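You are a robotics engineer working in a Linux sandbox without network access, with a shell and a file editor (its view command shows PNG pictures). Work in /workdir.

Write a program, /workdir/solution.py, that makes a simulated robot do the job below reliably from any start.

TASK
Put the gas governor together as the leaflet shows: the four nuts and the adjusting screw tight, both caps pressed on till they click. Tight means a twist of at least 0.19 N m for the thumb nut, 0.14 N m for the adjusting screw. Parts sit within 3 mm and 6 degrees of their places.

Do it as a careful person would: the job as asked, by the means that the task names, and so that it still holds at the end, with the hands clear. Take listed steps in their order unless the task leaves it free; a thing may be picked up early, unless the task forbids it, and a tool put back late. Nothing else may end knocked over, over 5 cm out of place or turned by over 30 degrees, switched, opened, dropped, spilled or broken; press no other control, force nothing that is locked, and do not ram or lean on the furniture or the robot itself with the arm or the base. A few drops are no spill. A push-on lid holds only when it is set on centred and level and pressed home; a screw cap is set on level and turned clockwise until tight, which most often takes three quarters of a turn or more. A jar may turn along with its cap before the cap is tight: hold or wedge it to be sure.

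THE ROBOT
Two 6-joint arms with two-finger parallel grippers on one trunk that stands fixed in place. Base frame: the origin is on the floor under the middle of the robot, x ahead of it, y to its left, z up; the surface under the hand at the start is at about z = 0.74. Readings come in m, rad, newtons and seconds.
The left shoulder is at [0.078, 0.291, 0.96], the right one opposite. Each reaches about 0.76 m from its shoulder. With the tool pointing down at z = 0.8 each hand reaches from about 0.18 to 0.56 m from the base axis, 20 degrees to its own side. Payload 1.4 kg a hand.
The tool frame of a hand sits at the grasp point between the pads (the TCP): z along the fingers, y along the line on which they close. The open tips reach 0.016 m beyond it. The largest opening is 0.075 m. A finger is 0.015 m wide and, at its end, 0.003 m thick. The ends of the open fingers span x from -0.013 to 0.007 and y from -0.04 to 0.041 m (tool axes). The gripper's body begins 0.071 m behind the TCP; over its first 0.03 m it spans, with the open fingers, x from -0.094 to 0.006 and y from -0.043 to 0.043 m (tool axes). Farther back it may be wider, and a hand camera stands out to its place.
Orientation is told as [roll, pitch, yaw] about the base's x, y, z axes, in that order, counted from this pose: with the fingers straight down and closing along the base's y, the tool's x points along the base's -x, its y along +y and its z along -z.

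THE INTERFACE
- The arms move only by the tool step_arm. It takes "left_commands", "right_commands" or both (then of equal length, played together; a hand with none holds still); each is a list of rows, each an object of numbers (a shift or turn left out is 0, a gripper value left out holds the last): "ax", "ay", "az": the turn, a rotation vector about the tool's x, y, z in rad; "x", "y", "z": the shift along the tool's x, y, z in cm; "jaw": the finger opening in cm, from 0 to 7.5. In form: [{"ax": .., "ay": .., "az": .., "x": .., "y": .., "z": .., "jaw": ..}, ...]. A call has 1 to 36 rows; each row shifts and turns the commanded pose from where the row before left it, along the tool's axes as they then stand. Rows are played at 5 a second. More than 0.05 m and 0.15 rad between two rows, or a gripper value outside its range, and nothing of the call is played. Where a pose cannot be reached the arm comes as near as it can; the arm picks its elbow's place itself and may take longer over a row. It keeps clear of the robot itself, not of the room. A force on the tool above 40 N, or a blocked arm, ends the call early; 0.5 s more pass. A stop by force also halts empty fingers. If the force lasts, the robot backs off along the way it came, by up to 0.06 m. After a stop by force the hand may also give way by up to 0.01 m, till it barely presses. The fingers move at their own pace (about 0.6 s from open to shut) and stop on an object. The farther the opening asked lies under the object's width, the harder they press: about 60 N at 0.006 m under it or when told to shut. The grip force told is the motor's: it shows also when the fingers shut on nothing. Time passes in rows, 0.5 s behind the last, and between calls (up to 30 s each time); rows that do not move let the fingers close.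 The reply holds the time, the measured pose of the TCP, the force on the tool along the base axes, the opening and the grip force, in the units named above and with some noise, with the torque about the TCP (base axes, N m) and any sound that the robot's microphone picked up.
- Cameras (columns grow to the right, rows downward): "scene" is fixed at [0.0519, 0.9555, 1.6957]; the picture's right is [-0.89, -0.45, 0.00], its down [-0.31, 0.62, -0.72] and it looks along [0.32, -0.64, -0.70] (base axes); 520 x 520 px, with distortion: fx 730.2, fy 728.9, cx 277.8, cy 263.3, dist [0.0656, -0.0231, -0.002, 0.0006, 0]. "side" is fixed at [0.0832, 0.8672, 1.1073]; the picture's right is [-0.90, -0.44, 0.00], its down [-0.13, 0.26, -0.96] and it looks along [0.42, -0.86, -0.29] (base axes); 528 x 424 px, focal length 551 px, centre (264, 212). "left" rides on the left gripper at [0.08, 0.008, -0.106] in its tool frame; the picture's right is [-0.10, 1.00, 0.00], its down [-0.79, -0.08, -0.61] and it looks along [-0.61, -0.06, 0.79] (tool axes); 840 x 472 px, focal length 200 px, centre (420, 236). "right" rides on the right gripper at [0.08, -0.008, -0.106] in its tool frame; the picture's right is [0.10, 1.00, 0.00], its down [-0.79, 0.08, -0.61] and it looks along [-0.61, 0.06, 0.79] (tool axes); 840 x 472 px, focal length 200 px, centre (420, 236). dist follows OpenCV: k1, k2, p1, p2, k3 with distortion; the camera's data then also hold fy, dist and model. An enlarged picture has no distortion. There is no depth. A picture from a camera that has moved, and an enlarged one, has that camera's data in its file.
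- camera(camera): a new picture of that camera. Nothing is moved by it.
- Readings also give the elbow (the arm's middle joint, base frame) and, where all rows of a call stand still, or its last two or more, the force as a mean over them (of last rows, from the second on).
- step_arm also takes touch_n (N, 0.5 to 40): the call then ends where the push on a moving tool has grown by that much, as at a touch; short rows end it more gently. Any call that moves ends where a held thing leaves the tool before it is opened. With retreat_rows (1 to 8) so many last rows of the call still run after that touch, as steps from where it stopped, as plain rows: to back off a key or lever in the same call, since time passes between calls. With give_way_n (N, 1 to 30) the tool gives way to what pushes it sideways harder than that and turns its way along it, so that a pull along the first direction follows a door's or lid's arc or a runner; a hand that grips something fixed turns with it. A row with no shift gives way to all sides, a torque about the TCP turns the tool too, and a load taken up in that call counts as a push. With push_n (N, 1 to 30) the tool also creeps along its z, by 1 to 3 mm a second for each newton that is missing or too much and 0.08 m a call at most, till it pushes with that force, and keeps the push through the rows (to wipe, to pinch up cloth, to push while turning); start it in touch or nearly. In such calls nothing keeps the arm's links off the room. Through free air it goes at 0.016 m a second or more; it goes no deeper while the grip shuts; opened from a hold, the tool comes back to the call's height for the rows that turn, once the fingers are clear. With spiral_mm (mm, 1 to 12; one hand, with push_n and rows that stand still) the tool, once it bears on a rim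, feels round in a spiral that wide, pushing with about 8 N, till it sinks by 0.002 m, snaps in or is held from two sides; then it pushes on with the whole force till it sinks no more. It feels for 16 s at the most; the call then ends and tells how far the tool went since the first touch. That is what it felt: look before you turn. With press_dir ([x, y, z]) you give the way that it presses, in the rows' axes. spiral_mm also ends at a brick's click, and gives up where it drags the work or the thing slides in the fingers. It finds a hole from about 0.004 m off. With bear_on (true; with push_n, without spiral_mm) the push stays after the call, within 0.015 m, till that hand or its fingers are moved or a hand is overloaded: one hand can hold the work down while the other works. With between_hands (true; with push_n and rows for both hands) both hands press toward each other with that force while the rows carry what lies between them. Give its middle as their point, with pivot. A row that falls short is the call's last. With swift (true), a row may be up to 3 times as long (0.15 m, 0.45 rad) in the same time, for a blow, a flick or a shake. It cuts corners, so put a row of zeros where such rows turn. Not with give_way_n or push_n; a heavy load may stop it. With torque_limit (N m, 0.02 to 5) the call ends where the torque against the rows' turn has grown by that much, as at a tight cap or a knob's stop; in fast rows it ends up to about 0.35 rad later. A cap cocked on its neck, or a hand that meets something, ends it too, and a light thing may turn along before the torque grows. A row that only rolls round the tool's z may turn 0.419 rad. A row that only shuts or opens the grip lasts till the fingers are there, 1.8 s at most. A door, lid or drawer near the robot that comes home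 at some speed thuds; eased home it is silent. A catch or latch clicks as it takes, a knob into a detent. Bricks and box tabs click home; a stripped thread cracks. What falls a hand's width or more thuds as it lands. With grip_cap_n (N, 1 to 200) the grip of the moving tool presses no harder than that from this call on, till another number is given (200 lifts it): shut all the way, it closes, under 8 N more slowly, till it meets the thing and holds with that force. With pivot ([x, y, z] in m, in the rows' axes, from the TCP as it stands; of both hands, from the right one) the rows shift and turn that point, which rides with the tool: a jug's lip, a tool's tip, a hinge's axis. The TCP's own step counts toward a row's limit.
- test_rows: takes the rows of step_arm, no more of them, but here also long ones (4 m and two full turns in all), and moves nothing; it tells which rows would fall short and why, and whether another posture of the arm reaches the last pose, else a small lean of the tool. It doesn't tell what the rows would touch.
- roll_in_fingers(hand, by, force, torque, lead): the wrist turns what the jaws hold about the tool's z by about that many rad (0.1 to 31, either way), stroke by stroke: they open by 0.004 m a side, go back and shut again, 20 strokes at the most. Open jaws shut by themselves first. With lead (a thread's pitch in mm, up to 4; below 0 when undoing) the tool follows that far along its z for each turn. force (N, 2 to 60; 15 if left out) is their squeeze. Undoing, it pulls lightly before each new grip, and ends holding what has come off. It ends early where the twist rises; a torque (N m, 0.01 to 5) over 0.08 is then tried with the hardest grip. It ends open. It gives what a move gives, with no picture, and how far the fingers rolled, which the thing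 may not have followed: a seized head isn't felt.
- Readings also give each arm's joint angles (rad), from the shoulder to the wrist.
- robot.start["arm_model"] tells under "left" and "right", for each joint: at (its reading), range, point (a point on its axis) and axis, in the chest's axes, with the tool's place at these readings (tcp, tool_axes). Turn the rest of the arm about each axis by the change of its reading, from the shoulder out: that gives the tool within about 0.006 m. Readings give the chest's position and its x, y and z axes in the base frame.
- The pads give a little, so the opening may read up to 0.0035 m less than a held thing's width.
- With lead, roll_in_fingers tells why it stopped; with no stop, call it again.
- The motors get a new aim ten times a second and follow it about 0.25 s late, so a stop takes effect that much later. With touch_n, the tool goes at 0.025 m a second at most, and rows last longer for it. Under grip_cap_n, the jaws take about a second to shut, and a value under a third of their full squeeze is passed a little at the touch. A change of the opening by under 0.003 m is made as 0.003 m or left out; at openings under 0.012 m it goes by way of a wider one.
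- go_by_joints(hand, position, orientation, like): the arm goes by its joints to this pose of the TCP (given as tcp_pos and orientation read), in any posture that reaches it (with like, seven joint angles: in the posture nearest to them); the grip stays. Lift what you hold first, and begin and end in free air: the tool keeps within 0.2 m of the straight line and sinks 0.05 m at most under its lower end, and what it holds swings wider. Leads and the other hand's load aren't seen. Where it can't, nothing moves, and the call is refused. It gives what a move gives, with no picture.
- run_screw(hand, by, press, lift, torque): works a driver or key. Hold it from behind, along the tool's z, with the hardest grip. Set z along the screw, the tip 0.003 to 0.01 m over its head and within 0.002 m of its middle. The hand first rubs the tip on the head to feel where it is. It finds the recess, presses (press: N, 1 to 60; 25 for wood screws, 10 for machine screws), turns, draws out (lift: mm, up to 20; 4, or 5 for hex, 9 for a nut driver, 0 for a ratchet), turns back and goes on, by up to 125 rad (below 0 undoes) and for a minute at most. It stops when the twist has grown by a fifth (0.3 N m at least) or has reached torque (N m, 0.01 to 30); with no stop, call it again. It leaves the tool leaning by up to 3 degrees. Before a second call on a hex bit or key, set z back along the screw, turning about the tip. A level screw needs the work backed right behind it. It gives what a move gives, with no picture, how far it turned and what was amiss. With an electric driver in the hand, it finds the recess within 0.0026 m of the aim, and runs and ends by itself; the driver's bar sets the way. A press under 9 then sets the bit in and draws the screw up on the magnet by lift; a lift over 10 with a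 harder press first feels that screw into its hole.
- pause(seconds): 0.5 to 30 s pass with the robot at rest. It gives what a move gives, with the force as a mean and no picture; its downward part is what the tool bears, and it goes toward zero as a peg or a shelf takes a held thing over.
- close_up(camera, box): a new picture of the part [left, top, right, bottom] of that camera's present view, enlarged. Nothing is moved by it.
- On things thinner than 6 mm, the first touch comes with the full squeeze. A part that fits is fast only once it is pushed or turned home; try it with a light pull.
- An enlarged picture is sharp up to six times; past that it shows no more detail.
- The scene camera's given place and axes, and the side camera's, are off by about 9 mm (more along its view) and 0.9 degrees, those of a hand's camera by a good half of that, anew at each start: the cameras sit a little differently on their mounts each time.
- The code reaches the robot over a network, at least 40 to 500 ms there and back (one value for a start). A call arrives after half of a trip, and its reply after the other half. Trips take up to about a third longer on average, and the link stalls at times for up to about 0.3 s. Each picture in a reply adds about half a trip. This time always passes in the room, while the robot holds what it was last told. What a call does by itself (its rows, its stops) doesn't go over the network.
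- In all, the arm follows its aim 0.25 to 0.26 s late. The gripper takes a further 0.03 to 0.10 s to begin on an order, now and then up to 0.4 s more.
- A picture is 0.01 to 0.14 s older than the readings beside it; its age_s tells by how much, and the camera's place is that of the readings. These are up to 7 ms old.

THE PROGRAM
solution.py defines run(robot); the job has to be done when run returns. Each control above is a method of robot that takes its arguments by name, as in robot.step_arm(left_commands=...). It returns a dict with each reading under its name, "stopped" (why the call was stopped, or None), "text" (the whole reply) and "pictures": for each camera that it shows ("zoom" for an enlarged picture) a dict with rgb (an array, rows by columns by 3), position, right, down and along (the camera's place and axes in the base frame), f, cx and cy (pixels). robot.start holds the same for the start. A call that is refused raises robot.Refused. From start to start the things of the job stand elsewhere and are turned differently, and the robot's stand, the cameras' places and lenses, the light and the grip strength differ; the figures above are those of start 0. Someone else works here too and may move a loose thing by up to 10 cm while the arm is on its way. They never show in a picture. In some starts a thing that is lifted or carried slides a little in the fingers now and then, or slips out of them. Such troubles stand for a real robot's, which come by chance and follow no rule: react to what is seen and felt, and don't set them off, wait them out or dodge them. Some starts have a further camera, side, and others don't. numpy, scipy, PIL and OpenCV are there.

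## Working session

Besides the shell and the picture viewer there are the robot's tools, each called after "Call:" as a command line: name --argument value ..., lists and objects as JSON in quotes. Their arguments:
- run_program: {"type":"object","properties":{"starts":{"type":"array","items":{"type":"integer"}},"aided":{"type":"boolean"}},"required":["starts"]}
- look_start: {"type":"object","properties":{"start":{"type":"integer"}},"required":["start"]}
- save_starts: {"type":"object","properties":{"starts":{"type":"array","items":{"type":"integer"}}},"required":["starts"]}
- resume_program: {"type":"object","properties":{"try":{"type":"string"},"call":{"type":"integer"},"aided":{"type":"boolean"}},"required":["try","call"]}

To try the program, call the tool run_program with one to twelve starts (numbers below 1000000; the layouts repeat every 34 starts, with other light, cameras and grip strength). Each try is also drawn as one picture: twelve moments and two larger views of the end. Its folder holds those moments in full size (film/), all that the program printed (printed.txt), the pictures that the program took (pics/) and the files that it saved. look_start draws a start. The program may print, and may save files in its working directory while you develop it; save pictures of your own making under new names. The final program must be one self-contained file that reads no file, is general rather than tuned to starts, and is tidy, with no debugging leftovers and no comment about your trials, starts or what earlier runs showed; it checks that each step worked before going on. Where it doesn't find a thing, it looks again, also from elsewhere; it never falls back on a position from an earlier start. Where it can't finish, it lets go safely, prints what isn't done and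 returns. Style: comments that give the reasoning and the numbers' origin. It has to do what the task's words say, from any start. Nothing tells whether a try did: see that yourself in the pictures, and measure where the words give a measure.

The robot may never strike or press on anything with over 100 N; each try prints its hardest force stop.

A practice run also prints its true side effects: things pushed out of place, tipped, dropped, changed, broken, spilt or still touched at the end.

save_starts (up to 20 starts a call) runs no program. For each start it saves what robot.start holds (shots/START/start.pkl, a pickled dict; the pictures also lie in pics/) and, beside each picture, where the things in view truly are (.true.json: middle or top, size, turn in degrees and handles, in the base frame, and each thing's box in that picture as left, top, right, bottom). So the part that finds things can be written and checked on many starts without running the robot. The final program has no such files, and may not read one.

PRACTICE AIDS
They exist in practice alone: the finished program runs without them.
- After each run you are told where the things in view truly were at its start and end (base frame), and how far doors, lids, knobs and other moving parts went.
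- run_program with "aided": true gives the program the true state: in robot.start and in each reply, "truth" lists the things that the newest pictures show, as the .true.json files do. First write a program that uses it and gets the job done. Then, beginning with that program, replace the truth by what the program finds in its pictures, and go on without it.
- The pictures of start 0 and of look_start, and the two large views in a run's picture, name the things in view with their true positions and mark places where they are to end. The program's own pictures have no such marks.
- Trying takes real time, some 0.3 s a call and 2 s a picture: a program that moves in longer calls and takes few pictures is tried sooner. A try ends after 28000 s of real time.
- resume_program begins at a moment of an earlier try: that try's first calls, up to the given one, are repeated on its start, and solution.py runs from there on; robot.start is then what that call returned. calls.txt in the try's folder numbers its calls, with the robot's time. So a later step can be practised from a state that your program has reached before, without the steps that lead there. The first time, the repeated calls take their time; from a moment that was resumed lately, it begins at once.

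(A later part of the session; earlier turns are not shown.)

```bash
cd /workdir; cat src/30_fitting*
```

```text
# ---------------------------------------------------------------- fitting shapes to pictures

def camera_of(picture):
    return Pose(1000 * np.array(picture['position']), orthonormal([picture[k] for k in ('right', 'down', 'along')]).T)


class View:
    """A picture, with the camera's frame (x right, y down, z ahead) as well as it is known."""

    def __init__(self, picture, camera, blockers=()):
        self.rgb, self.camera, self.blockers = picture['rgb'], camera, list(blockers)
        self.f = picture['f']
        self.centre = np.array([picture['cx'], picture['cy']]) - 0.5
        self.size = np.array(self.rgb.shape[1::-1])
        self._smooth = None

    @property
    def smooth(self):
        """Lightly smoothed, with dark tones lifted, so that black parts show against black fingers."""
        if self._smooth is None:
            blurred = cv2.GaussianBlur(self.rgb.astype(np.float32), (0, 0), 0.9)
            self._smooth = 255 * ((blurred + 8) / 263) ** np.float32(0.7)
        return self._smooth

    @property
    def tones(self):
        """Per pixel, as logarithms that exposure leaves alone: green excess, red over blue, and brightness."""
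        r, g, b = np.log(cv2.GaussianBlur(self.rgb.astype(np.float32), (0, 0), 0.7) + 6).transpose(2, 0, 1)
        return np.dstack([g - (r + b) / 2, (r - b) / 2, (r + g + b) / 3])

    def project(self, points):
        seen = self.camera.inv() @ points
        return seen[..., :2] / np.maximum(seen[..., 2:], 1.0) * self.f + self.centre

    def covered(self, *clouds):
        """The pixels that the convex hulls of these sets of points cover."""
        mask = np.zeros(self.rgb.shape[:2], np.uint8)
        for points in clouds:
            cv2.fillConvexPoly(mask, cv2.convexHull(np.round(self.project(points)).astype(np.int32)), 1)
        return mask > 0

    def blot(self, solid, pose):
        """Paints over a solid with the colours round it, so that its edges cannot pass for another's."""
        mask = ndimage.binary_dilation(self.covered(pose @ solid.blocks()[0]), iterations=4)
        self.rgb = self.rgb[tuple(ndimage.distance_transform_edt(mask, return_distances=False, return_indices=True))]

    def within(self, pixels, border=3):
        return np.all((pixels > border) & (pixels < self.size - 1 - border), -1)

    def scale(self, point):
        """Pixels per mm at a point."""
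        return self.f / max((self.camera.inv() @ point)[2], 1.0)

    def unhidden(self, points, solids):
        """Walks along each line of sight where it passes a solid, to see if that is in the way."""
        rays = self.camera.t - points
        length = np.linalg.norm(rays, axis=1)[:, None]
        rays = rays / length
        clear = np.ones(len(points), bool)
        for solid, pose in solids:
            centre = pose @ [0, 0, solid.height / 2]
            size = solid.size
            passing = ((centre - points) * rays).sum(1)[:, None]
            near = clear & (np.linalg.norm(points + passing * rays - centre, axis=1) < size)
            steps = np.c_[np.tile(np.arange(0.7, 8, 0.6), (near.sum(), 1)),
                          np.clip(passing[near] + np.arange(-size, size, 1.6), 0.7, length[near])]
            path = points[near, None] + rays[near, None] * steps[..., None]
            clear[near] = ~solid.contains(pose.inv() @ path).any(1)
        return clear

    def visible_edges(self, shape, pose, others=()):
        points, directions = shape.outline(pose.inv() @ self.camera.t)
        solids = ([(shape, pose)] if shape.solids else []) + list(others) + self.blockers
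        keep = self.unhidden(pose @ points, solids)
        return points[keep], directions[keep]

    def edge_pixels(self, pose, points, directions):
        """The pixels of edge points, and the edges' normals there."""
        pixels = self.project(pose @ points)
        along = unit(self.project(pose @ (points + 0.05 * directions)) - pixels)
        return pixels, along[:, ::-1] * [1, -1]

    def crossings(self, pixels, normals, reach):
        """Where the colour steps along each normal (px), and how surely each step is an edge (0 to 1)."""
        s = np.arange(-reach - 1, reach + 1.01, 0.5)
        line = pixels[:, None] + normals[:, None] * s[:, None]
        profile = 0
        for aside in (-2, -1, 0, 1, 2):
            spots = (line + aside * (normals[:, ::-1] * [1, -1])[:, None]).astype(np.float32)
            profile = profile + cv2.remap(self.smooth, spots[..., 0], spots[..., 1], cv2.INTER_CUBIC,
                                          borderMode=cv2.BORDER_REPLICATE) / 5
        slope = np.linalg.norm(profile[:, 2:] - profile[:, :-2], axis=2)
        before, here, after = slope[:, :-2], slope[:, 1:-1], slope[:, 2:]
        offsets = s[2:-2] + 0.25 * np.clip((before - after) / np.minimum(before - 2 * here + after, -1e-6), -1, 1)
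        # The mat's grain gives slopes of up to 4 grey levels a pixel, real edges 8 and more.
        return offsets, np.where((here >= before) & (here >= after), here ** 2 / (here ** 2 + 6.0 ** 2), 0)


class Fit:
    def __init__(self, pose, support, shown):
        self.pose = pose
        self.support = support  # how much of the outline that should show was found, 0 to 1
        self.shown = shown  # number of edge points that should show


def edge_field(view, centre, half, shrink):
    """Edge directions round a pixel as doubled-angle vectors, so that a dot product compares them."""
    n = int(half / shrink)
    to_picture = np.array([[shrink, 0, centre[0] - n * shrink], [0, shrink, centre[1] - n * shrink]], float)
    source = view.smooth if shrink < 1.3 else cv2.GaussianBlur(view.smooth, (0, 0), 0.45 * shrink)
    patch = cv2.warpAffine(source, to_picture, (2 * n + 1, 2 * n + 1), borderMode=cv2.BORDER_REPLICATE,
                           flags=cv2.INTER_LINEAR | cv2.WARP_INVERSE_MAP)
    gx, gy = cv2.Sobel(patch, -1, 1, 0) / 8, cv2.Sobel(patch, -1, 0, 1) / 8
    energy = (gx * gx + gy * gy).sum(2) + (7.0 + 1.5 * shrink) ** 2
    field = np.dstack([(gx * gx - gy * gy).sum(2) / energy, (2 * gx * gy).sum(2) / energy])
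    return cv2.GaussianBlur(field.astype(np.float32), (0, 0), 0.7), n


def search(view, shape, pose, reach, others=(), yaws=(0.0,), ranges=(1.0,), keep=1):
    """Slides the outline over the picture, by up to `reach` mm, turned by `yaws` and moved along the
    line of sight by the factors `ranges`. Returns the best few poses."""
    middle = pose @ [0, 0, shape.height / 2]
    scale, centre = view.scale(middle), view.project(middle)
    shrink = max(1.0, scale * max(shape.radius, reach / 2, 18) / 45)
    slide = int(reach * scale / shrink) + 1
    field, n = edge_field(view, centre, 1.9 * shape.size * scale / min(ranges) + (slide + 2) * shrink, shrink)
    planes = np.ascontiguousarray(field.transpose(2, 0, 1))
    windows = np.lib.stride_tricks.sliding_window_view(planes, (2 * slide + 1,) * 2, (1, 2))
    found = []
    for yaw in yaws:
        turned = Pose(middle, about_z(yaw)) @ pose.moved(-middle)
        points, directions = view.visible_edges(shape, turned, others)
        stride = len(points) // 160 + 1
        for factor in ranges if len(points) > 10 else ():
            trial = turned.moved((middle - view.camera.t) * (factor - 1))
            pixels, normals = view.edge_pixels(trial, points[::stride], directions[::stride])
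            cells = np.clip(np.round((pixels - centre) / shrink).astype(int) + n - slide, 0, 2 * (n - slide))
            score = np.zeros((2 * slide + 1,) * 2, np.float32)
            for (u, v), (a, b) in zip(cells, normals):
                score += windows[0, v, u] * np.float32(a * a - b * b) + windows[1, v, u] * np.float32(2 * a * b)
            v, u = np.unravel_index(score.argmax(), score.shape)
            shift = view.camera.R @ np.array([u - slide, v - slide, 0]) * shrink * factor / scale
            found.append((score[v, u] / len(cells), trial.moved(shift)))
    return [pose for _, pose in sorted(found, key=lambda item: -item[0])[:keep]]


def refine(view, shape, pose, sigmas, others=(), prior=None, reach=2.0):
    """Pulls the outline onto the picture's edges within `reach` mm. `sigmas` tell how far the pose may
    be from `prior`: shifts and turns along its own axes, about the shape's middle."""
    middle = Pose([0, 0, shape.height / 2])
    prior = (prior or pose) @ middle
    stiffness = np.diag(1 / np.square(sigmas))
    scale = view.scale(pose @ middle.t)
    fine = max(0.6, 0.12 * scale)  # px: the meshes' facets stray about 0.1 mm from true circles
    start = max(reach * scale, 3.0)
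    for span, widths in ((start, [start / 2, start / 3, start / 5]), (4 * fine, [2 * fine, 1.4 * fine, fine, fine])):
        points, directions = view.visible_edges(shape, pose, others)
        pixels, normals = view.edge_pixels(pose, points, directions)
        keep = view.within(pixels)
        if keep.sum() < 12:
            return Fit(pose, 0.0, 0)
        points, pixels, normals = points[keep], pixels[keep], normals[keep]
        offsets, sureness = view.crossings(pixels, normals, span)
        rows = np.arange(len(points))
        for width in np.maximum(widths, fine):
            def across(p):
                return ((view.project(p @ points) - pixels) * normals).sum(1)

            def nudged(d):
                return pose @ middle @ Pose(d[:3], rotation(d[3:])) @ middle.inv()
            now = across(pose)
            misses = offsets - now[:, None]
            pull = sureness * np.exp(-0.5 * (misses / width) ** 2)
            best = pull.argmax(1)
            miss, pull = misses[rows, best], pull[rows, best]
            # Neighbouring points err alike, hence a doubt of 1.5 widths for each of them.
            weight = pull / (1.5 * width) ** 2
            slopes = np.array([(across(nudged(d)) - now) / 1e-4 for d in 1e-4 * np.eye(6)]).T
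            astray = (pose @ middle).inv() @ prior
            information = slopes.T @ (slopes * weight[:, None]) + stiffness
            step = np.linalg.solve(information, slopes.T @ (weight * miss)
                                   + stiffness @ np.r_[astray.t, rotvec(astray.R)])
            pose = nudged(step)
    return Fit(pose, float(pull.mean()), len(points))


def locate(view, shape, pose, reach, sigmas, others=(), yaws=(0.0,), ranges=(1.0,), keep=2, level=False):
    """The best fit of a shape that is expected near `pose`, and at about that height if `level`."""
    fits = [Fit(pose, 0.0, 0)]
    for start in search(view, shape, pose, reach, others, yaws, ranges, keep):
        sight = start.t - view.camera.t
        prior = start.moved(sight * (pose.t[2] - start.t[2]) / sight[2]) if level else start
        fits.append(refine(view, shape, start, sigmas, others, prior, max(1.2, shape.radius / 25)))
    return max(fits, key=lambda fit: fit.support)
```

```bash
cd /workdir; cat src/40_arm* src/50_bench*
```

```text
# ---------------------------------------------------------------- the arms
# Link lengths and joint ranges are those of robot.start['arm_model']. The angles used here are the
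# same for both arms: bearing, shoulder, elbow, wrist pitch, wrist yaw and roll.

SHOULDER = (20.0, 960.0)  # out from the arm's upright axis, and height
UPPER_ARM, FOREARM, FOREARM_RISE, WRIST = 264.0, 252.2, 0.2402, 74.0
HAND = np.array([44.0, 0.0, 166.3])  # from the wrist's centre to the TCP, in the tool frame
LOWEST = np.array([-1.6, -1.536, FOREARM_RISE + 0.3, -1.536, -1.536, -2.059])
HIGHEST = np.array([1.6, 2.059, 3.054, 1.536, 1.536, 2.059])
BEND = 0.55  # with the elbow straighter than this, a mm of reach takes so much angle that the arm hunts
USUAL = np.array([0.0, 0.5, 1.6, 1.0, 0.0, 0.0])


def forward(angles, base):
    bearing, shoulder, elbow, pitch, yaw, roll = angles
    slope, hang = shoulder + elbow - math.pi / 2 - FOREARM_RISE, shoulder + elbow + pitch - math.pi
    out = SHOULDER[0] + UPPER_ARM * math.sin(shoulder) + FOREARM * math.cos(slope) - WRIST * math.sin(hang)
    z = SHOULDER[1] + UPPER_ARM * math.cos(shoulder) - FOREARM * math.sin(slope) - WRIST * math.cos(hang)
    axes = about_z(bearing) @ rotation([0, hang, 0]) @ rotation([yaw, 0, 0]) @ pointing_down(roll)
    return Pose(axes @ HAND + [base[0] + out * math.cos(bearing), base[1] + out * math.sin(bearing), z], axes)


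def inverse(pose, base):
    """The angles for a pose. Beyond reach the elbow comes out overstretched, below its range."""
    x, y, z = pose.t - pose.R @ HAND - [*base, 0]
    bearing = math.atan2(y, x)
    axes = about_z(-bearing) @ pose.R
    hang = math.atan2(-axes[0, 2], -axes[2, 2])
    out, up = math.hypot(x, y) + WRIST * math.sin(hang) - SHOULDER[0], z + WRIST * math.cos(hang) - SHOULDER[1]
    cosine = (out ** 2 + up ** 2 - UPPER_ARM ** 2 - FOREARM ** 2) / (2 * UPPER_ARM * FOREARM)
    bend = math.acos(max(cosine, -1)) if cosine < 1 else 1 - cosine
    shoulder = math.atan2(out, up) - math.atan2(FOREARM * math.sin(bend), UPPER_ARM + FOREARM * math.cos(bend))
    elbow = bend + FOREARM_RISE
    return np.array([bearing, shoulder, elbow, hang + math.pi - shoulder - elbow,
                     math.asin(np.clip(axes[1, 2], -1, 1)), math.atan2(-axes[1, 0], axes[1, 1])])


class Link:
    """The robot and its latest reply."""

    def __init__(self, robot):
        self.robot, self.reply, self.rested = robot, robot.start, True
        self.heard = ''  # the sounds since this was last cleared

    def call(self, control, **arguments):
        try:
            self.reply = getattr(self.robot, control)(**arguments)
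        except self.robot.Refused as refusal:
            raise Trouble(f'a move was refused ({refusal})') from refusal
        self.rested = control == 'pause'
        self.heard += ''.join(line for line in self.reply['text'].splitlines() if line.startswith('heard'))
        return self.reply

    def rest(self):
        """Pictures are a little older than the readings, so the two agree only once the arms are still."""
        if not self.rested:
            self.call('pause', seconds=0.5)


class Arm:
    """One arm. `read` is the tool's frame by the motors, `pose` the same with what the camera has
    taught about their error. All moves are given in the corrected terms."""

    # The error has an offset and a gain for each joint, a shift, and a turn of the camera about the
    # TCP. These are their likely sizes: the task tells of 2 to 6 degrees, most of it in the wrist.
    DOUBT = np.r_[0.012, 0.015, 0.015, 0.05, 0.04, 0.07, [0.012] * 6, [12.0] * 3, [0.007] * 3]

    def __init__(self, link, name):
        self.link, self.name = link, name
        self.side = 1 if name == 'left' else -1
        self.base = np.array([60.0, 300.0 * self.side])
        picture = link.robot.start['pictures'][name]
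        self.mount = self.read.inv() @ camera_of(picture)
        self.lens = {key: picture[key] for key in ('f', 'cx', 'cy')}
        self.error = np.zeros(len(self.DOUBT))
        self.grasp = None  # how the fingers hold a thing, if they do

    # readings

    def reading(self, key):
        return np.array(self.link.reply[f'{self.name}_{key}'])

    @property
    def read(self):
        roll, pitch, yaw = self.reading('orientation')
        turn = about_z(yaw) @ rotation([0, pitch, 0]) @ rotation([roll, 0, 0])
        return Pose(1000 * self.reading('tcp_pos'), turn @ pointing_down(0))

    @property
    def opening(self):
        return 1000 * float(self.reading('opening'))

    @property
    def pose(self):
        return self.corrected(self.read, self.error)

    @property
    def held(self):
        return self.grasp and self.grasp.thing

    # kinematics

    def corrected(self, read, error):
        angles = inverse(read, self.base)
        true = forward(angles + error[:6] + error[6:12] * (angles - USUAL), self.base)
        return (true @ forward(angles, self.base).inv() @ read).moved(error[12:15])

    def camera(self, read, error):
        return self.corrected(read, error) @ Pose(R=rotation(error[15:])) @ self.mount

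    def angles(self, pose):
        """What the motors read when the tool truly has this pose."""
        true = inverse(pose.moved(-self.error[12:15]), self.base)
        return USUAL + (true - USUAL - self.error[:6]) / (1 + self.error[6:12])

    def as_read(self, pose):
        return forward(self.angles(pose), self.base)

    def margin(self, pose):
        """How far (rad) the joints stay from their limits; negative if the pose is out of reach."""
        angles = self.angles(pose)
        return min((angles - LOWEST).min(), (HIGHEST - angles).min())

    def bend(self, pose):
        return self.angles(pose)[2] - FOREARM_RISE

    def bearing(self, point):
        return math.atan2(point[1] - self.base[1], point[0] - self.base[0])

    def distance(self, point):
        return math.hypot(point[0] - self.base[0], point[1] - self.base[1])

    def drawn_in(self, pose):
        """The pose, brought as much nearer to the arm's base as it takes to reach it."""
        inward = 4 * unit([*(self.base - pose.t[:2]), 0])
        while self.distance(pose.t) > 280:
            angles = self.angles(pose)
            if angles[2] > LOWEST[2] + 0.04 and angles[3] < HIGHEST[3] - 0.035:
                break
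            pose = pose.moved(inward)
        return pose

    # moves

    def play(self, steps, opening=None, origin=None, **options):
        """Runs through readings in turn, a row for each; a number among them is an opening for the jaws.
        Rows add to the last command, so starting from the present reading makes up for any lag. Where
        the hand is held fast that would build up force, and the last command is given as `origin`."""
        rows, last = [], origin or self.read
        for step in steps:
            if isinstance(step, Pose):
                change, last = last.inv() @ step, step
                rows.append(dict(zip(('x', 'y', 'z', 'ax', 'ay', 'az'),
                                     map(float, [*change.t / 10, *rotvec(change.R)]))))
            else:
                rows.append({'jaw': float(step) / 10})
        if opening is not None:
            rows[0]['jaw'] = float(np.clip(opening, 0, 75)) / 10
        for first in range(0, len(rows), 36):
            reply = self.link.call('step_arm', **{f'{self.name}_commands': rows[first:first + 36]}, **options)
            if reply['stopped']:
                break
        return reply

    def line(self, pose, stride=30.0, **options):
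        """Moves straight to a pose by at most `stride` mm a row. The tool turns as it would if the
        joints went evenly, which takes the roll the way round that its range allows."""
        start, first, last = self.read, inverse(self.read, self.base), self.angles(pose)
        shift = forward(last, self.base).t - start.t
        # The three pitch joints turn the tool by their sum; a row may turn 0.15 rad.
        change = last - first
        turn = abs(change[0]) + math.hypot(change[1:4].sum(), change[4]) + abs(change[5])
        n = max(1, math.ceil(max(np.linalg.norm(shift), max(turn, abs(change[2])) * 30 / 0.14) / stride))
        return self.play([Pose(start.t + shift * k / n, forward(first + change * k / n, self.base).R)
                          for k in range(1, n + 1)], **options)

    def settle(self, pose, within=0.5, **options):
        """The soft joints stop short by some mm, so the rest of the way is asked for again."""
        for _ in range(4):
            reply = self.line(pose, **options)
            miss = self.pose.inv() @ pose
            if reply['stopped'] or np.linalg.norm(miss.t) < within and np.linalg.norm(rotvec(miss.R)) < within / 60:
                break
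        return reply

    def jaws(self, opening, **options):
        return self.play([opening], **options)

    # pictures

    def look(self, point=None, span=None):
        """A picture from the hand's camera: all of it, or enlarged to show `span` mm round a point."""
        self.link.rest()
        camera = self.camera(self.read, self.error)
        if point is None:
            picture = self.link.robot.camera(camera=self.name)['pictures'][self.name]
        else:
            seen = camera.inv() @ point
            depth = max(seen[2], 30.0)
            middle = np.array([self.lens['cx'], self.lens['cy']])
            zoom = np.clip(middle[1] * depth / (self.lens['f'] * span), 1.1, 6.0)
            half = np.floor(middle / zoom)
            centre = np.round(np.clip(seen[:2] / depth * self.lens['f'] + middle, half, 2 * middle - half))
            box = [int(v) for v in (*(centre - half), *(centre + half))]
            picture = self.link.robot.close_up(camera=self.name, box=box)['pictures']['zoom']
        load = [(self.held.shape, self.pose @ self.grasp.grip)] if self.grasp else []
        return View(picture, camera, [(Gripper(self.opening), self.pose)] + load)

    def aimed(self, place, target, twist=0.0):
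        """The tool's pose with its camera at `place` and a free view of `target`. The fingers begin 31
        degrees off the tool's z, so the tool leans until the target is at most 22 degrees off it."""
        sight = unit(target - place)
        bearing = self.bearing(place)
        axes = pointing_down(bearing + np.clip(wrap(math.atan2(sight[1], sight[0]) + twist - bearing), -1.7, 1.7))
        axes = rotation(unit(np.cross(-UP, sight)) * max(0.0, math.acos(-sight[2]) - 0.38)) @ axes
        return Pose(place - axes @ self.mount.t, axes)

    def calibrate_mount(self):
        """The camera sits some 5 mm off its given place. The outline of the fingers tells where."""
        for opening in (50, 65, 35):
            self.jaws(opening)
            view = self.look(self.pose @ [0, 0, -5], 45)
            view.blockers = []
            fit = locate(view, Gripper(self.opening).outline(), self.pose, 16, [6, 6, 6, 0.01, 0.002, 0.01],
                         ranges=np.arange(0.91, 1.1, 0.015), keep=3)
            if fit.support > 0.6:
                self.mount = fit.pose.inv() @ view.camera
                return
        raise Trouble(f'the {self.name} camera does not show its fingers')

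    def calibrate(self, sightings, landmark, fixed):
        """Fits the error to sightings (reading, pose in the camera's frame) of a thing that stands level
        on the bench. Its place is fitted too unless it is `fixed`, and is returned."""
        def place(x):
            return landmark if fixed else standing(landmark.t[:2] + 100 * x[-3:-1], landmark.yaw + x[-1])

        def misses(x):
            # Whatever the joints' errors, the task puts the fingertips only some mm from their reading.
            usual = forward(USUAL, self.base)
            rows = [np.r_[x[:12], (self.corrected(usual, x[:-3] * self.DOUBT).t - usual.t) / 6, x[15:]]]
            for read, seen in sightings:
                miss = self.camera(read, x[:-3] * self.DOUBT).inv() @ place(x) @ seen.inv()
                rows.append(np.r_[miss.t / 0.9, rotvec(miss.R) / 0.003])  # the play of the joints
            return np.concatenate(rows)
        x = least_squares(misses, np.r_[self.error / self.DOUBT, 0, 0, 0], method='lm', ftol=1e-3).x
        self.error = x[:-3] * self.DOUBT
        return place(x), abs(misses(x)[len(x):]).reshape(-1, 6).max(1)


# ---------------------------------------------------------------- what stands on the bench

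# The leans (degrees) at which a part that has fallen may come to rest, other than upright. The ring
# and the spring are alike at both ends; the wide parts do not topple.
TOPPLED = {'filter ring': [90], 'valve spindle': [105], 'spring': [90], 'spring button': [90, 180],
           'thumb nut': [90, 180], 'adjusting screw': [98, 180], 'dust cap': [90, 180], 'test point cap': [90, 180]}


def allowance(pose):
    """A part that lies on its side loses a fifth of its outline in its own shadow."""
    return 1 + 0.25 * math.sin(pose.lean)


class Thing:
    def __init__(self, name, pose=None):
        self.name, self.shape, self.pose = name, SHAPES[name], pose
        self.leans = np.radians([0] + TOPPLED.get(name, []))
        self.steady = True  # there is no reason to think that it has toppled

    @property
    def toppled(self):
        return self.pose.lean > 1.0

    def settled(self, pose):
        """How it comes to rest on the bench from a pose."""
        lean = min(self.leans, key=lambda lean: abs(lean - pose.lean))
        if not lean:
            return standing(pose.t, pose.yaw)
        return standing(pose @ [0, 0, self.shape.height / 2], pose.azimuth) @ self.shape.leaning(lean)

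    def adopt(self, seen):
        """Takes a measured pose, and returns how far it was off. Any lean that this adds is the camera's.
        It is taken out about the upper part, where the hand works."""
        before, upper = self.pose, Pose([0, 0, 0.75 * self.shape.height])
        turn = about_z(rotvec(seen.R @ before.R.T)[2])
        self.pose = Pose(seen @ upper.t, turn @ before.R) @ upper.inv()
        self.steady = not self.toppled
        return np.linalg.norm(self.pose.t - before.t)

    @property
    def posts(self):
        posts = np.array(self.shape.posts, float)
        tops = self.pose @ posts[:, [0, 1, 3]] + np.outer(posts[:, 2], UP) * math.sin(self.pose.lean)
        return np.insert(tops, 2, posts[:, 2], 1)


def clearance(points, things):
    """The least room that points have beside or above things; negative where they are in one."""
    if not things:
        return 1000.0
    posts = np.vstack([thing.posts for thing in things])
    low, high = points.min(0), points.max(0)
    posts = posts[np.all(abs(posts[:, :2] - (low + high)[:2] / 2) < (high - low)[:2] / 2 + posts[:, 2:3] + 40, 1)]
    points = points[points[:, 2] < posts[:, 3].max(initial=0) + 40]
    beside = np.hypot(points[:, :1] - posts[:, 0], points[:, 1:2] - posts[:, 1]) - posts[:, 2]
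    return np.maximum(beside, points[:, 2:] - posts[:, 3]).min(initial=40.0)


def mat_tone(tones):
    """The mat's tone in a picture: it is the only green thing, with a green excess of 0.13 to 0.25."""
    green = (tones[..., 0] > 0.07) & (tones[..., 0] < 0.45) & (abs(tones[..., 1] + 0.03) < 0.25)
    return np.median(tones[green], 0) if green.any() else np.array([0.18, 0.0, 4.7])


def is_mat(tones, mat):
    """Grey things lack all of the mat's green excess, so the line is drawn half way. Shadows keep it."""
    off = tones - mat
    return (np.hypot(off[..., 0], 0.6 * off[..., 1]) < 0.45 * mat[0]) & (off[..., 2] > -1.0) & (off[..., 2] < 0.5)


def mat_round(view, shape, pose):
    """The share of mat in a band from 5 to 9 mm round a thing's outline."""
    outside = ~view.covered(pose @ shape.blocks()[0])
    distance = cv2.distanceTransform(outside.astype(np.uint8), cv2.DIST_L2, 3) / view.scale(pose.t)
    band, tones = abs(distance - 7) < 2, view.tones
    return (is_mat(tones, mat_tone(tones)) & band).sum() / max(band.sum(), 1)


class Plan:
    """The bench from above. Seen from several sides, only a thing's own footprint never shows mat."""

    CELL = 2.0
    POINTS = np.moveaxis(np.mgrid[41:900:CELL, -759:760:CELL, TABLE:TABLE + 1], 0, -1)[:, :, 0]

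    def __init__(self, views):
        seen, bare = np.zeros((2, *self.POINTS.shape[:2]))
        for view in views:
            pixels = view.project(self.POINTS).astype(np.float32)
            hand = view.covered(*[pose @ block for solid, pose in view.blockers for block in solid.blocks()])
            hand = cv2.dilate(hand.astype(np.uint8), np.ones((7, 7), np.uint8))
            offset = self.POINTS - view.camera.t
            steep = -offset[..., 2] / np.linalg.norm(offset, axis=2)
            shown = (view.within(pixels, 1) & (offset @ view.camera.R[:, 2] > 50) & (steep > 0.45)
                     & (cv2.remap(hand, pixels, None, cv2.INTER_NEAREST) == 0))
            tones = cv2.remap(view.tones, pixels, None, cv2.INTER_LINEAR)
            weight = shown * steep ** 5  # an error in the camera's angle tells most in a flat view
            seen += weight
            bare += weight * is_mat(tones, mat_tone(tones[shown]))
        labels, _ = ndimage.label(bare > 0.4 * seen)
        mat = labels == np.bincount(labels.ravel(), labels.ravel() > 0).argmax()
        self.covered = self.opened(~mat, 3)

    @classmethod
    def depth(cls, mask):
        """How far each cell lies inside the mask."""
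        return cls.CELL * cv2.distanceTransform(mask.astype(np.uint8), cv2.DIST_L2, cv2.DIST_MASK_PRECISE)

    @classmethod
    def opened(cls, mask, radius):
        """What a disc can sweep inside the mask."""
        return mask & (cls.depth(cls.depth(mask) <= radius) <= radius + cls.CELL)

    @classmethod
    def cells(cls, points):
        index = np.round((np.asarray(points)[..., :2] - cls.POINTS[0, 0, :2]) / cls.CELL).astype(int)
        return tuple(np.moveaxis(np.clip(index, 0, np.array(cls.POINTS.shape[:2]) - 1), -1, 0))

    @classmethod
    def under(cls, things, margin):
        mask = np.zeros(cls.POINTS.shape[:2], np.uint8)
        for x, y, radius, _ in (post for thing in things for post in thing.posts):
            cv2.circle(mask, tuple(int(i) for i in cls.cells([x, y]))[::-1], round((radius + margin) / cls.CELL), 1, -1)
        return mask > 0

    def islands(self, known, radius, least):
        """Middles of the covered patches, other than `known` things, that are too narrow for a disc of
        this radius, measure `least` mm2 or more, and have mat round most of their rim."""
        left = self.opened(self.covered & ~self.under(known, 7), 3)
        labels, _ = ndimage.label(self.opened(left & ~self.opened(left, radius), 3))
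        found = []
        for label, box in enumerate(ndimage.find_objects(labels), 1):
            box = tuple(slice(max(0, side.start - 4), side.stop + 4) for side in box)
            patch = labels[box] == label
            rim = ndimage.binary_dilation(patch, iterations=3) & ~ndimage.binary_dilation(patch)
            if patch.sum() * self.CELL ** 2 >= least and self.covered[box][rim].mean() < 0.35:
                found.append(self.POINTS[box][patch].mean(0))
        return found


class Bench:
    """The things that stand on the bench, and the room round them. One that has to be looked for has no pose."""

    def __init__(self):
        self.things = [Thing(name) for name in SHAPES for _ in range(4 if name == 'thumb nut' else 1)]
        self.body = self.things[0]  # mounted parts are added to its shape
        self.on_mat = self.unblocked = np.full(Plan.POINTS.shape[:2], -np.inf)

    def chart(self, plan, bases):
        """Notes how far each cell is from the mat's bounds, and from what stands on it: leaflet, bins, strays."""
        known = plan.under(self.others(), 7)
        labels, _ = ndimage.label(plan.covered & ~plan.opened(plan.covered & ~known, 25))
        mat = ~plan.covered | known | np.isin(labels, np.setdiff1d(labels[known], 0))

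        def hull(cells):
            corners = cv2.convexHull(np.array(cells, np.int32)[:, ::-1].copy())
            return cv2.fillConvexPoly(np.zeros(mat.shape, np.uint8), corners, 1) > 0
        # Between the bench's edge and the robot there is only air, and so there is for 80 mm past its ends.
        cells, aside = np.argwhere(mat), np.array([0, 80 / plan.CELL])
        air = hull(np.vstack([cells + aside, cells - aside, np.transpose(plan.cells(bases))])) & ~hull(cells)
        blocked = plan.opened(~(mat | air), 6)
        self.on_mat = plan.depth(mat)
        self.unblocked = np.maximum(self.unblocked, plan.depth(~blocked) - plan.depth(blocked))  # furniture stays put

    def room(self, points):
        """The least room to the furniture. The bins are 120 mm high; the leaflet is higher but leans back."""
        return (self.unblocked[Plan.cells(points)] + 0.45 * np.maximum(points[:, 2] - TABLE - 130, 0)).min()

    def vacated(self, plan):
        """Things at whose places the plan shows bare mat; far from the camera, it may be 10 mm off."""
        return [thing for thing in self.others() if plan.covered[plan.under([thing], 10)].mean() < 0.05]

    def others(self, *things):
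        return [thing for thing in self.things if thing.pose and thing not in things]

    def missing(self):
        return [thing for thing in self.things if not thing.pose]

    def ceiling(self):
        """A height that clears all things by 16 mm."""
        return 16 + max((thing.pose.t[2] if thing.pose else TABLE) + thing.shape.height for thing in self.things)
```

```bash
cd /workdir; cat src/60_handling*
```

```text
# ---------------------------------------------------------------- picking up and setting down

class Lost(Trouble):
    """A thing is not where it was thought to be. Its pose is dropped, so that it is looked for."""

    def __init__(self, thing, how='is not where it was'):
        super().__init__(f'the {thing.name} {how}')
        thing.pose = None


# For each part: its width where it is gripped, the height of the fingertips over its foot, and the
# squeeze (N). The tips stay just above any shoulder, and high enough to clear the governor.
HOLDS = {
    'body': (33.8, 27.0, 200), 'filter ring': (36.0, 19.0, 30), 'valve spindle': (8.0, 35.5, 40),
    'diaphragm': (26.8, 5.0, 3), 'spring': (24.0, 22.0, 25), 'spring button': (26.0, 5.5, 25),
    'cover': (36.0, 36.0, 200), 'thumb nut': (24.0, 4.0, 30), 'adjusting screw': (24.0, 13.5, 30),
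    'dust cap': (43.0, 11.0, 25), 'test point cap': (15.0, 7.0, 25),
}
# Where along its axis a toppled part is gripped, and its width there.
WAISTS = {'filter ring': (17, 36.0), 'valve spindle': (21, 12.4), 'spring': (19, 24.0), 'spring button': (10, 26.0),
          'thumb nut': (9.5, 24.0), 'adjusting screw': (10, 28.5), 'dust cap': (14, 43.0), 'test point cap': (10, 15.0)}
RUBBER = 'diaphragm'  # the whole of it narrows in a grip, by about 1 mm for each newton
BEAM = 172.0  # the beam that carries the arms ends just short of this x
TILTS = np.radians([0, 12, 22, 30, 37, 43, 48])  # beyond the last one the camera meets the bench
# Leaning back, the hand's slide meets it at 35 degrees. From the one limit to the other, the hand turns a
# toppled part so far that it falls the rest of the way.
RIGHTING = np.radians([46, -31])


class Grasp:
    """A way to hold a thing; `grip` is the thing's pose in the tool frame. The body is wider than the jaws
    open, so it is taken by the wall between its bore and a side, or the end of a port."""

    def __init__(self, arm, thing, heading, tilt, side=0):
        self.arm, self.thing, self.tilt = arm, thing, tilt
        self.width, tip, self.squeeze = HOLDS[thing.name]
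        self.rise = thing.shape.height - tip + 14
        # The part's axis crosses the pads 5 mm behind their tips, whose lower corner is at `tip`.
        pads = 5 * math.cos(tilt) + 6 * abs(math.sin(tilt))
        spot = thing.pose @ [0, 0, tip + pads]
        self.posture = Pose()  # how it is to be set down
        if thing.toppled:
            waist, self.width = WAISTS[thing.name]
            spot = thing.pose @ [0, 0, waist]
            spot[2] = max(spot[2], TABLE + 2.5 + pads)
            self.rise = thing.posts[:, 3].max() - spot[2] + pads + 14
        if side:
            # The inner finger's edges meet the bore 16.2 mm from its axis, if their middle is abreast of it.
            self.width += 23.9 * math.sin(heading - thing.pose.yaw) ** 2
            spot += about_z(heading) @ [8 * tilt - 4.5, side * (16.2 + self.width / 2), 0]
        axes = pointing_down(heading, tilt)
        self.grip = Pose(spot - axes @ [0, 0, Gripper.TIP - 5], axes).inv() @ thing.pose
        if thing.toppled:
            self.lay(tilt)
        self.opening = self.width + 12
        self.room = self.score = None

    def lay(self, tilt):
        """Plans to set the thing down as it lies in the fingers when the hand has this tilt."""
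        held = Pose(R=pointing_down(0, tilt) @ self.grip.R)
        leaning = self.thing.shape.leaning(held.lean)
        self.posture = Pose(leaning.t, about_z(-held.azimuth) @ held.R)

    def fouls(self):
        """Whether the fingers would shut on a wider part of a toppled thing, such as the spindle's disc."""
        edges = self.grip @ self.thing.shape.blocks()[0]
        return self.thing.toppled and Gripper(self.width + 7).contains(edges, 2.0).any()

    def pose(self, place=None):
        """The tool's pose with the thing at a place, or else where it stands."""
        return (place or self.thing.pose) @ self.grip.inv()


class Handler:
    def __init__(self, robot):
        self.link = Link(robot)
        self.arms = [Arm(self.link, 'left'), Arm(self.link, 'right')]
        self.bench = Bench()
        self.reserved = []
        self.active = None  # the arm that is out over the bench

    # moving about

    def move(self, arm, pose, **options):
        if arm.held is self.bench.body:
            options.setdefault('stride', 12)  # it is near the arm's payload
        for _ in range(3):
            stopped = arm.line(pose, **options)['stopped']
            if not stopped:
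                return
            self.feel(arm)
            if 'left the tool' not in stopped:  # a light grip may lose touch for a moment and yet hold
                break
        raise Trouble(f'the {arm.name} arm was stopped on its way')

    def feel(self, arm):
        """Checks by the jaws' opening that a held thing is still between them."""
        self.link.rest()
        grasp = arm.grasp
        if grasp and grasp.width - arm.opening > max(3.5, 0.35 * grasp.width):
            arm.grasp = None
            self.bench.things.append(grasp.thing)
            raise Lost(grasp.thing, 'is not in the fingers')

    def above(self, arm, pose):
        """The pose lifted until the fingers and their load clear everything on the bench."""
        lowest = (pose @ [0, 0, Gripper.TIP])[2] - 5
        if arm.grasp:
            load = pose @ arm.grasp.grip
            lowest = min(lowest, load.t[2] - arm.held.shape.radius * math.sin(load.lean))
            lowest -= 20 * arm.held.toppled  # room for the hand to swing
        return arm.drawn_in(pose.raised(max(0.0, self.bench.ceiling() - lowest)))

    def travel(self, arm, goal, opening=None):
        """Goes up, across and down, after getting the other arm out of the way. Empty jaws open meanwhile."""
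        if self.active not in (None, arm):
            self.park(self.active)
        self.active, opening = arm, None if arm.grasp else opening
        for leg, pose in enumerate([self.above(arm, arm.pose), self.above(arm, goal), goal]):
            step = arm.pose.inv() @ pose
            if np.linalg.norm(step.t) > 4 or np.linalg.norm(rotvec(step.R)) > 0.03:
                self.move(arm, pose, opening=opening if leg else None)
        if opening is not None and abs(arm.opening - opening) > 2:
            arm.jaws(opening)

    def park(self, arm):
        self.active = None
        self.travel(arm, self.above(arm, Pose([250, 430 * arm.side, 950], pointing_down(0.6 * arm.side))))
        self.active = None

    def room(self, arm, pose, opening, rise, things, bend=BEND):
        """The least room that the hand has at a pose and on its way there from above; negative if
        a joint comes within 2 degrees of its limit, or the elbow is bent by less than `bend`."""
        hover = pose.raised(rise)
        if min(arm.margin(pose), arm.margin(hover)) < 0.035 or min(arm.bend(pose), arm.bend(hover)) < bend:
            return -100.0
        hull = Gripper(opening).hull()
        points, top = pose @ hull, self.above(arm, hover)
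        path = np.vstack([points, hover.moved((top.t - hover.t) / 2) @ hull, hover @ hull])
        rear = points[hull[:, 2] < -40]
        return min(clearance(path, things), rear[:, 2].min() - TABLE, points[:, 0].min() - BEAM,
                   self.bench.room(points))

    def grasps(self, thing, arms, tilts, things, bend=BEND):
        """All ways to take a thing that leave the hand 3 mm of room, the best first."""
        found = []
        for arm in arms:
            bearing = arm.bearing(thing.pose.t)
            ways = [(bearing + turn, 0) for turn in np.radians(np.arange(-105, 106, 15))]
            if thing.name == 'body':
                ways = [(thing.pose.yaw + k * math.pi / 2, side) for k in range(4) for side in (1, -1)]
            elif math.sin(thing.pose.lean) > 0.7:
                ways = [(thing.pose.azimuth, 0), (thing.pose.azimuth + math.pi, 0)]
            for heading, side in ways:
                for tilt in tilts if arm.distance(thing.pose.t) < 740 else ():
                    grasp = Grasp(arm, thing, heading, tilt, side)
                    pose = grasp.pose()
                    grasp.room = self.room(arm, pose, grasp.opening, grasp.rise, things, bend)
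                    if grasp.room > 3 and not grasp.fouls():
                        grasp.score = (min(grasp.room, 14) + 40 * min(arm.margin(pose), 0.12) - 12 * abs(tilt)
                                       + 25 * min(arm.bend(pose), 0.8) - 1.5 * abs(wrap(heading - bearing)))
                        # Held square on, the narrowed diaphragm still spans the studs, and the cover hides less.
                        if thing.name in (RUBBER, 'cover'):
                            grasp.score -= 12 * abs(wrap(heading - thing.pose.yaw, math.pi / 2))
                        found.append(grasp)
        return sorted(found, key=lambda grasp: -grasp.score)

    def onward_grasps(self, thing, arms, things, bend=BEND):
        """The grasps that get on with the job: from straight above, or for a toppled thing those that right it."""
        if not thing.toppled:
            return self.grasps(thing, arms, TILTS[:1], things, bend)
        grasps = self.grasps(thing, arms, RIGHTING, things, bend)
        for grasp in grasps:
            grasp.lay(RIGHTING.sum() - grasp.tilt)
        return [grasp for grasp in grasps if grasp.posture.lean < thing.pose.lean - 1]

    # seeing; a right fit finds half of an outline or more, a wrong one under a third

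    def measure(self, arm, thing, reach, turn=0.05):
        """Fits a standing thing near its pose. Its height is left free, as the arm is a few mm off in that too."""
        shape = thing.shape
        others = [(other.shape, other.pose) for other in self.bench.others(thing)]
        view = arm.look(thing.pose @ [0, 0, shape.height / 2], shape.size + reach / 2)
        if arm.grasp and arm.held.shape.symmetry:
            view.blot(*view.blockers[-1])
        fit = locate(view, shape, thing.pose, reach, shape.doubts(thing.pose, 5, 0.006), others,
                     yaws=shape.yaws(turn, 0.05, thing.pose.lean), ranges=(0.975, 1, 1.025), level=True)
        log('observe', thing.name, fit, np.r_[fit.pose.t - thing.pose.t, math.degrees(wrap(fit.pose.yaw - thing.pose.yaw))], view, [(shape, fit.pose, others)])  #DBG
        return fit

    def observe(self, arm, thing, reach=20.0):
        """Measures a thing afresh, and returns how far it was off. A poor fit is followed by a wider search."""
        fit = self.measure(arm, thing, reach)
        if fit.support <= 0.43:
            fit = max(fit, self.measure(arm, thing, 32, 0.4), key=lambda fit: fit.support)
        if fit.support * allowance(thing.pose) < 0.35:
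            raise Lost(thing)
        return thing.adopt(fit.pose)

    def glimpse(self, arm, thing):
        """The same where only a strip of it shows past the held thing, which is too little for a wide search."""
        fit = self.measure(arm, thing, 6)
        return thing.adopt(fit.pose) if fit.support > 0.43 and fit.shown > 50 else 0.0

    def glance(self, arm):
        """Before the hand goes down: a thing nearby that has left its place may now be in the way."""
        for thing in self.bench.vacated(Plan([arm.look()])):
            if np.linalg.norm(thing.pose.t[:2] - arm.pose.t[:2]) < 200:
                raise Lost(thing)

    def inspect(self, arm):
        """Measures how the held thing lies in the fingers, and returns whether it showed there. It may
        have slid along the pads, or swung round the line on which they close."""
        self.feel(arm)
        grasp, shape = arm.grasp, arm.held.shape
        if arm.held.name == RUBBER:
            shape = shape.squashed(unit(grasp.grip.R[1] * [1, 1, 0]), min(1.0, (arm.opening + 0.2) / grasp.width))
        expected, pads = arm.pose @ grasp.grip, arm.pose @ Pose([0, 0, Gripper.TIP - 5])
        view = arm.look(expected @ [0, 0, shape.height / 2], shape.size + 5)
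        view.blockers.pop()
        sigmas = [1.5, 1.5, 1.0, 0.03, 0.03, shape.yaw_doubt]
        fit = locate(view, shape, expected, 3, sigmas, yaws=shape.yaws(0.05))
        fit = refine(view, shape, fit.pose, sigmas, prior=expected, reach=1.0)
        if fit.support < 0.55:
            others = [locate(view, shape, pads @ Pose(R=rotation([0, swing, 0])) @ pads.inv() @ expected, 10,
                             [3, 3, 3, 0.08, 0.08, shape.yaw_doubt], yaws=shape.yaws(0.1),
                             ranges=(0.95, 0.975, 1, 1.025, 1.05), keep=1) for swing in np.arange(-4, 5) * 0.09]
            # The best of many tries always gains a little, so it has to gain more than that.
            fit = max([fit] + others, key=lambda other: other.support + 0.1 * (other is fit))
        seen = arm.pose.inv() @ fit.pose
        log('inspect', arm.held.name, fit, np.r_[seen.t - grasp.grip.t, np.degrees(rotvec(seen.R @ grasp.grip.R.T))], view, [(shape, fit.pose)])  #DBG
        if fit.support > 0.35:
            grasp.grip = seen
        return fit.support > 0.35

    # taking and leaving

    def lower(self, arm, pose, force, stride=1.5):
        """Sinks slowly toward a pose until something bears `force`. Returns how far above it the tool ends.
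        The joints' friction can pass for a touch, so one counts only if the next try gets no farther."""
        for _ in range(6):
            before = arm.pose.t[2]
            stopped = arm.line(pose, stride=stride, touch_n=force)['stopped']
            rd(arm, 'lower')  #DBG
            if arm.pose.t[2] < pose.t[2] + 1 or arm.pose.t[2] > before - (0.8 if stopped else 0.1):
                break
        return arm.pose.t[2] - pose.t[2]

    def pick(self, grasp):
        arm, thing = grasp.arm, grasp.thing
        self.travel(arm, self.above(arm, grasp.pose().raised(grasp.rise)), grasp.opening)
        self.glance(arm)
        self.move(arm, grasp.pose().raised(grasp.rise))
        if self.observe(arm, thing) > 12:
            raise Trouble(f'the {thing.name} has moved')
        arm.settle(grasp.pose().raised(grasp.rise - 8), 0.8)
        if self.observe(arm, thing, 6) > 5:
            raise Trouble(f'the {thing.name} has moved')
        thing.steady = False
        if self.lower(arm, grasp.pose(), 8, stride=4) < 3:
            arm.settle(grasp.pose(), 0.8, stride=4, touch_n=10)
            arm.jaws(0, grip_cap_n=grasp.squeeze)
            rd(arm, 'shut')  #DBG
            if arm.opening > grasp.width + 4:
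                arm.jaws(min(arm.opening + 8, 75))
        if arm.opening > grasp.width + 4:
            self.move(arm, arm.pose.raised(grasp.rise), stride=8)
            raise Lost(thing, 'or something near it stopped the fingers')
        arm.grasp, grasp.grip = grasp, arm.pose.inv() @ thing.pose
        self.bench.things.remove(thing)
        self.move(arm, arm.pose.raised(12), stride=4)
        self.inspect(arm)

    def release(self, arm, gap=4.0):
        """Opens a little and draws the fingers straight up, clear of the thing."""
        grasp, arm.grasp = arm.grasp, None
        arm.jaws(max(grasp.width + 2 * gap, 15))
        self.move(arm, arm.drawn_in(arm.pose.raised(grasp.rise)), stride=8)

    def set_down(self, arm, place):
        grasp, thing = arm.grasp, arm.held
        self.travel(arm, self.above(arm, grasp.pose(place)))
        self.glance(arm)
        self.inspect(arm)
        self.move(arm, grasp.pose(place).raised(14))
        arm.settle(grasp.pose(place).raised(8), 1.5)
        self.lower(arm, grasp.pose(place).raised(-12), 9 if thing is self.bench.body else 4)
        thing.pose = thing.settled(arm.pose @ grasp.grip)
        self.bench.things.append(thing)
        self.release(arm)
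        self.observe(arm, thing)

    @contextmanager
    def keeping_free(self, stand_in):
        """Meanwhile nothing is set down where this thing would stand."""
        self.reserved.append(stand_in)
        try:
            yield
        finally:
            self.reserved.pop()

    def free_place(self, grasp, takers, strict):
        """Where a thing, held in this way, can be set down: best, or if `strict` only, where one of
        `takers` gets it from above, some 350 mm from its base. None if there is no place."""
        arm, thing = grasp.arm, grasp.thing
        heading = heading_of(grasp.pose(grasp.posture))
        least = 3 if thing.toppled else 7  # room for the hand, which has to come near the bench to right a thing
        things = self.bench.others(thing) + self.reserved
        posts = np.vstack([other.posts for other in things] + [np.zeros(4)])
        spots = np.mgrid[245:640:15, -560:560:15].reshape(2, -1).T.astype(float)
        free = (np.linalg.norm(spots[:, None] - posts[:, :2], axis=2) - posts[:, 2]).min(1)
        free = np.minimum(free, self.bench.on_mat[Plan.cells(spots)]) - thing.shape.radius
        reach = np.min([abs(np.linalg.norm(spots - taker.base, axis=1) - 355) for taker in takers], 0)
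        stretch = np.linalg.norm(spots - arm.base, axis=1) - 450
        cost = (4 * np.maximum(45 - free, 0) + 3 * np.maximum(reach - 70, 0) + 3 * np.maximum(stretch, 0)
                + 0.2 * np.linalg.norm(spots - thing.pose.t[:2], axis=1))
        good = (free > 16) & (stretch < 170) & (reach < (125 if strict else 250))
        for spot in spots[good][np.argsort(cost[good])][:250]:
            for turn in (0, 0.4, -0.4, 0.8, -0.8, 1.3, -1.3):
                place = standing(spot, arm.bearing(spot) + turn - heading) @ grasp.posture
                if self.room(arm, grasp.pose(place), grasp.width + 8, grasp.rise, things) > least:
                    # The place is only known to some mm, so the taker needs room to spare.
                    there = Thing(thing.name, thing.settled(place))
                    if not strict or any(way.room > least + 1 for way in
                                         self.onward_grasps(there, takers, things, BEND + 0.15)):
                        return place
                    if not there.toppled:  # an upright one is as good or bad at any turn
                        break
        return None

    def shift(self, thing, takers, strict):
        """Brings a thing to a free place, with the hand tilted if need be. Returns whether there was a way."""
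        return self.carry(self.grasps(thing, self.arms, TILTS, self.bench.others(thing), 0.0), takers, strict)

    def carry(self, grasps, takers, strict):
        """Uses the best of these grasps for which there is a free place."""
        for grasp in sorted({(grasp.arm, grasp.tilt): grasp for grasp in reversed(grasps)}.values(),
                            key=lambda grasp: -grasp.score):
            place = self.free_place(grasp, takers, strict)
            if place:
                say('shift', grasp.thing.name, grasp.thing.pose.t[:2], place.t[:2], round(math.degrees(grasp.thing.pose.lean)), round(math.degrees(place.lean)), grasp.arm.name, round(math.degrees(grasp.tilt)))  #DBG
                self.pick(grasp)
                self.set_down(grasp.arm, place)
                return True
        return False

    def free(self, thing):
        """Moves a neighbour that keeps the hands from a thing. Returns whether there was one."""
        near = [other for other in self.bench.others(thing, self.bench.body)
                if np.linalg.norm(other.pose.t - thing.pose.t) < 160 + other.shape.radius]
        with self.keeping_free(Thing('cover', thing.pose)):
            return any(self.grasps(thing, self.arms, TILTS, self.bench.others(thing, other), 0.0)
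                       and self.shift(other, self.arms, False) for other in near)

    def fetch(self, thing, takers):
        """Returns the one of `takers` that then holds the thing from straight above. A part that is
        stuck on the governor is first stood on the bench, where it comes to lie level."""
        for _ in range(7):
            arms = self.arms if thing.toppled else takers
            grasps = self.onward_grasps(thing, arms, self.bench.others(thing))
            if thing.toppled:
                if self.carry(grasps, arms, True) or self.carry(grasps, arms, False):
                    continue
            elif grasps and thing.pose.t[2] < TABLE + 20:
                self.pick(grasps[0])
                return grasps[0].arm
            if not (self.shift(thing, arms, True) or self.shift(thing, arms, False) or self.free(thing)):
                break
        raise Trouble(f'the {thing.name} could not be brought within reach')

    def empty_hands(self):
        for arm in self.arms:
            if arm.grasp:
                self.set_down(arm, self.free_place(arm.grasp, [arm], False) or arm.held.pose)
```

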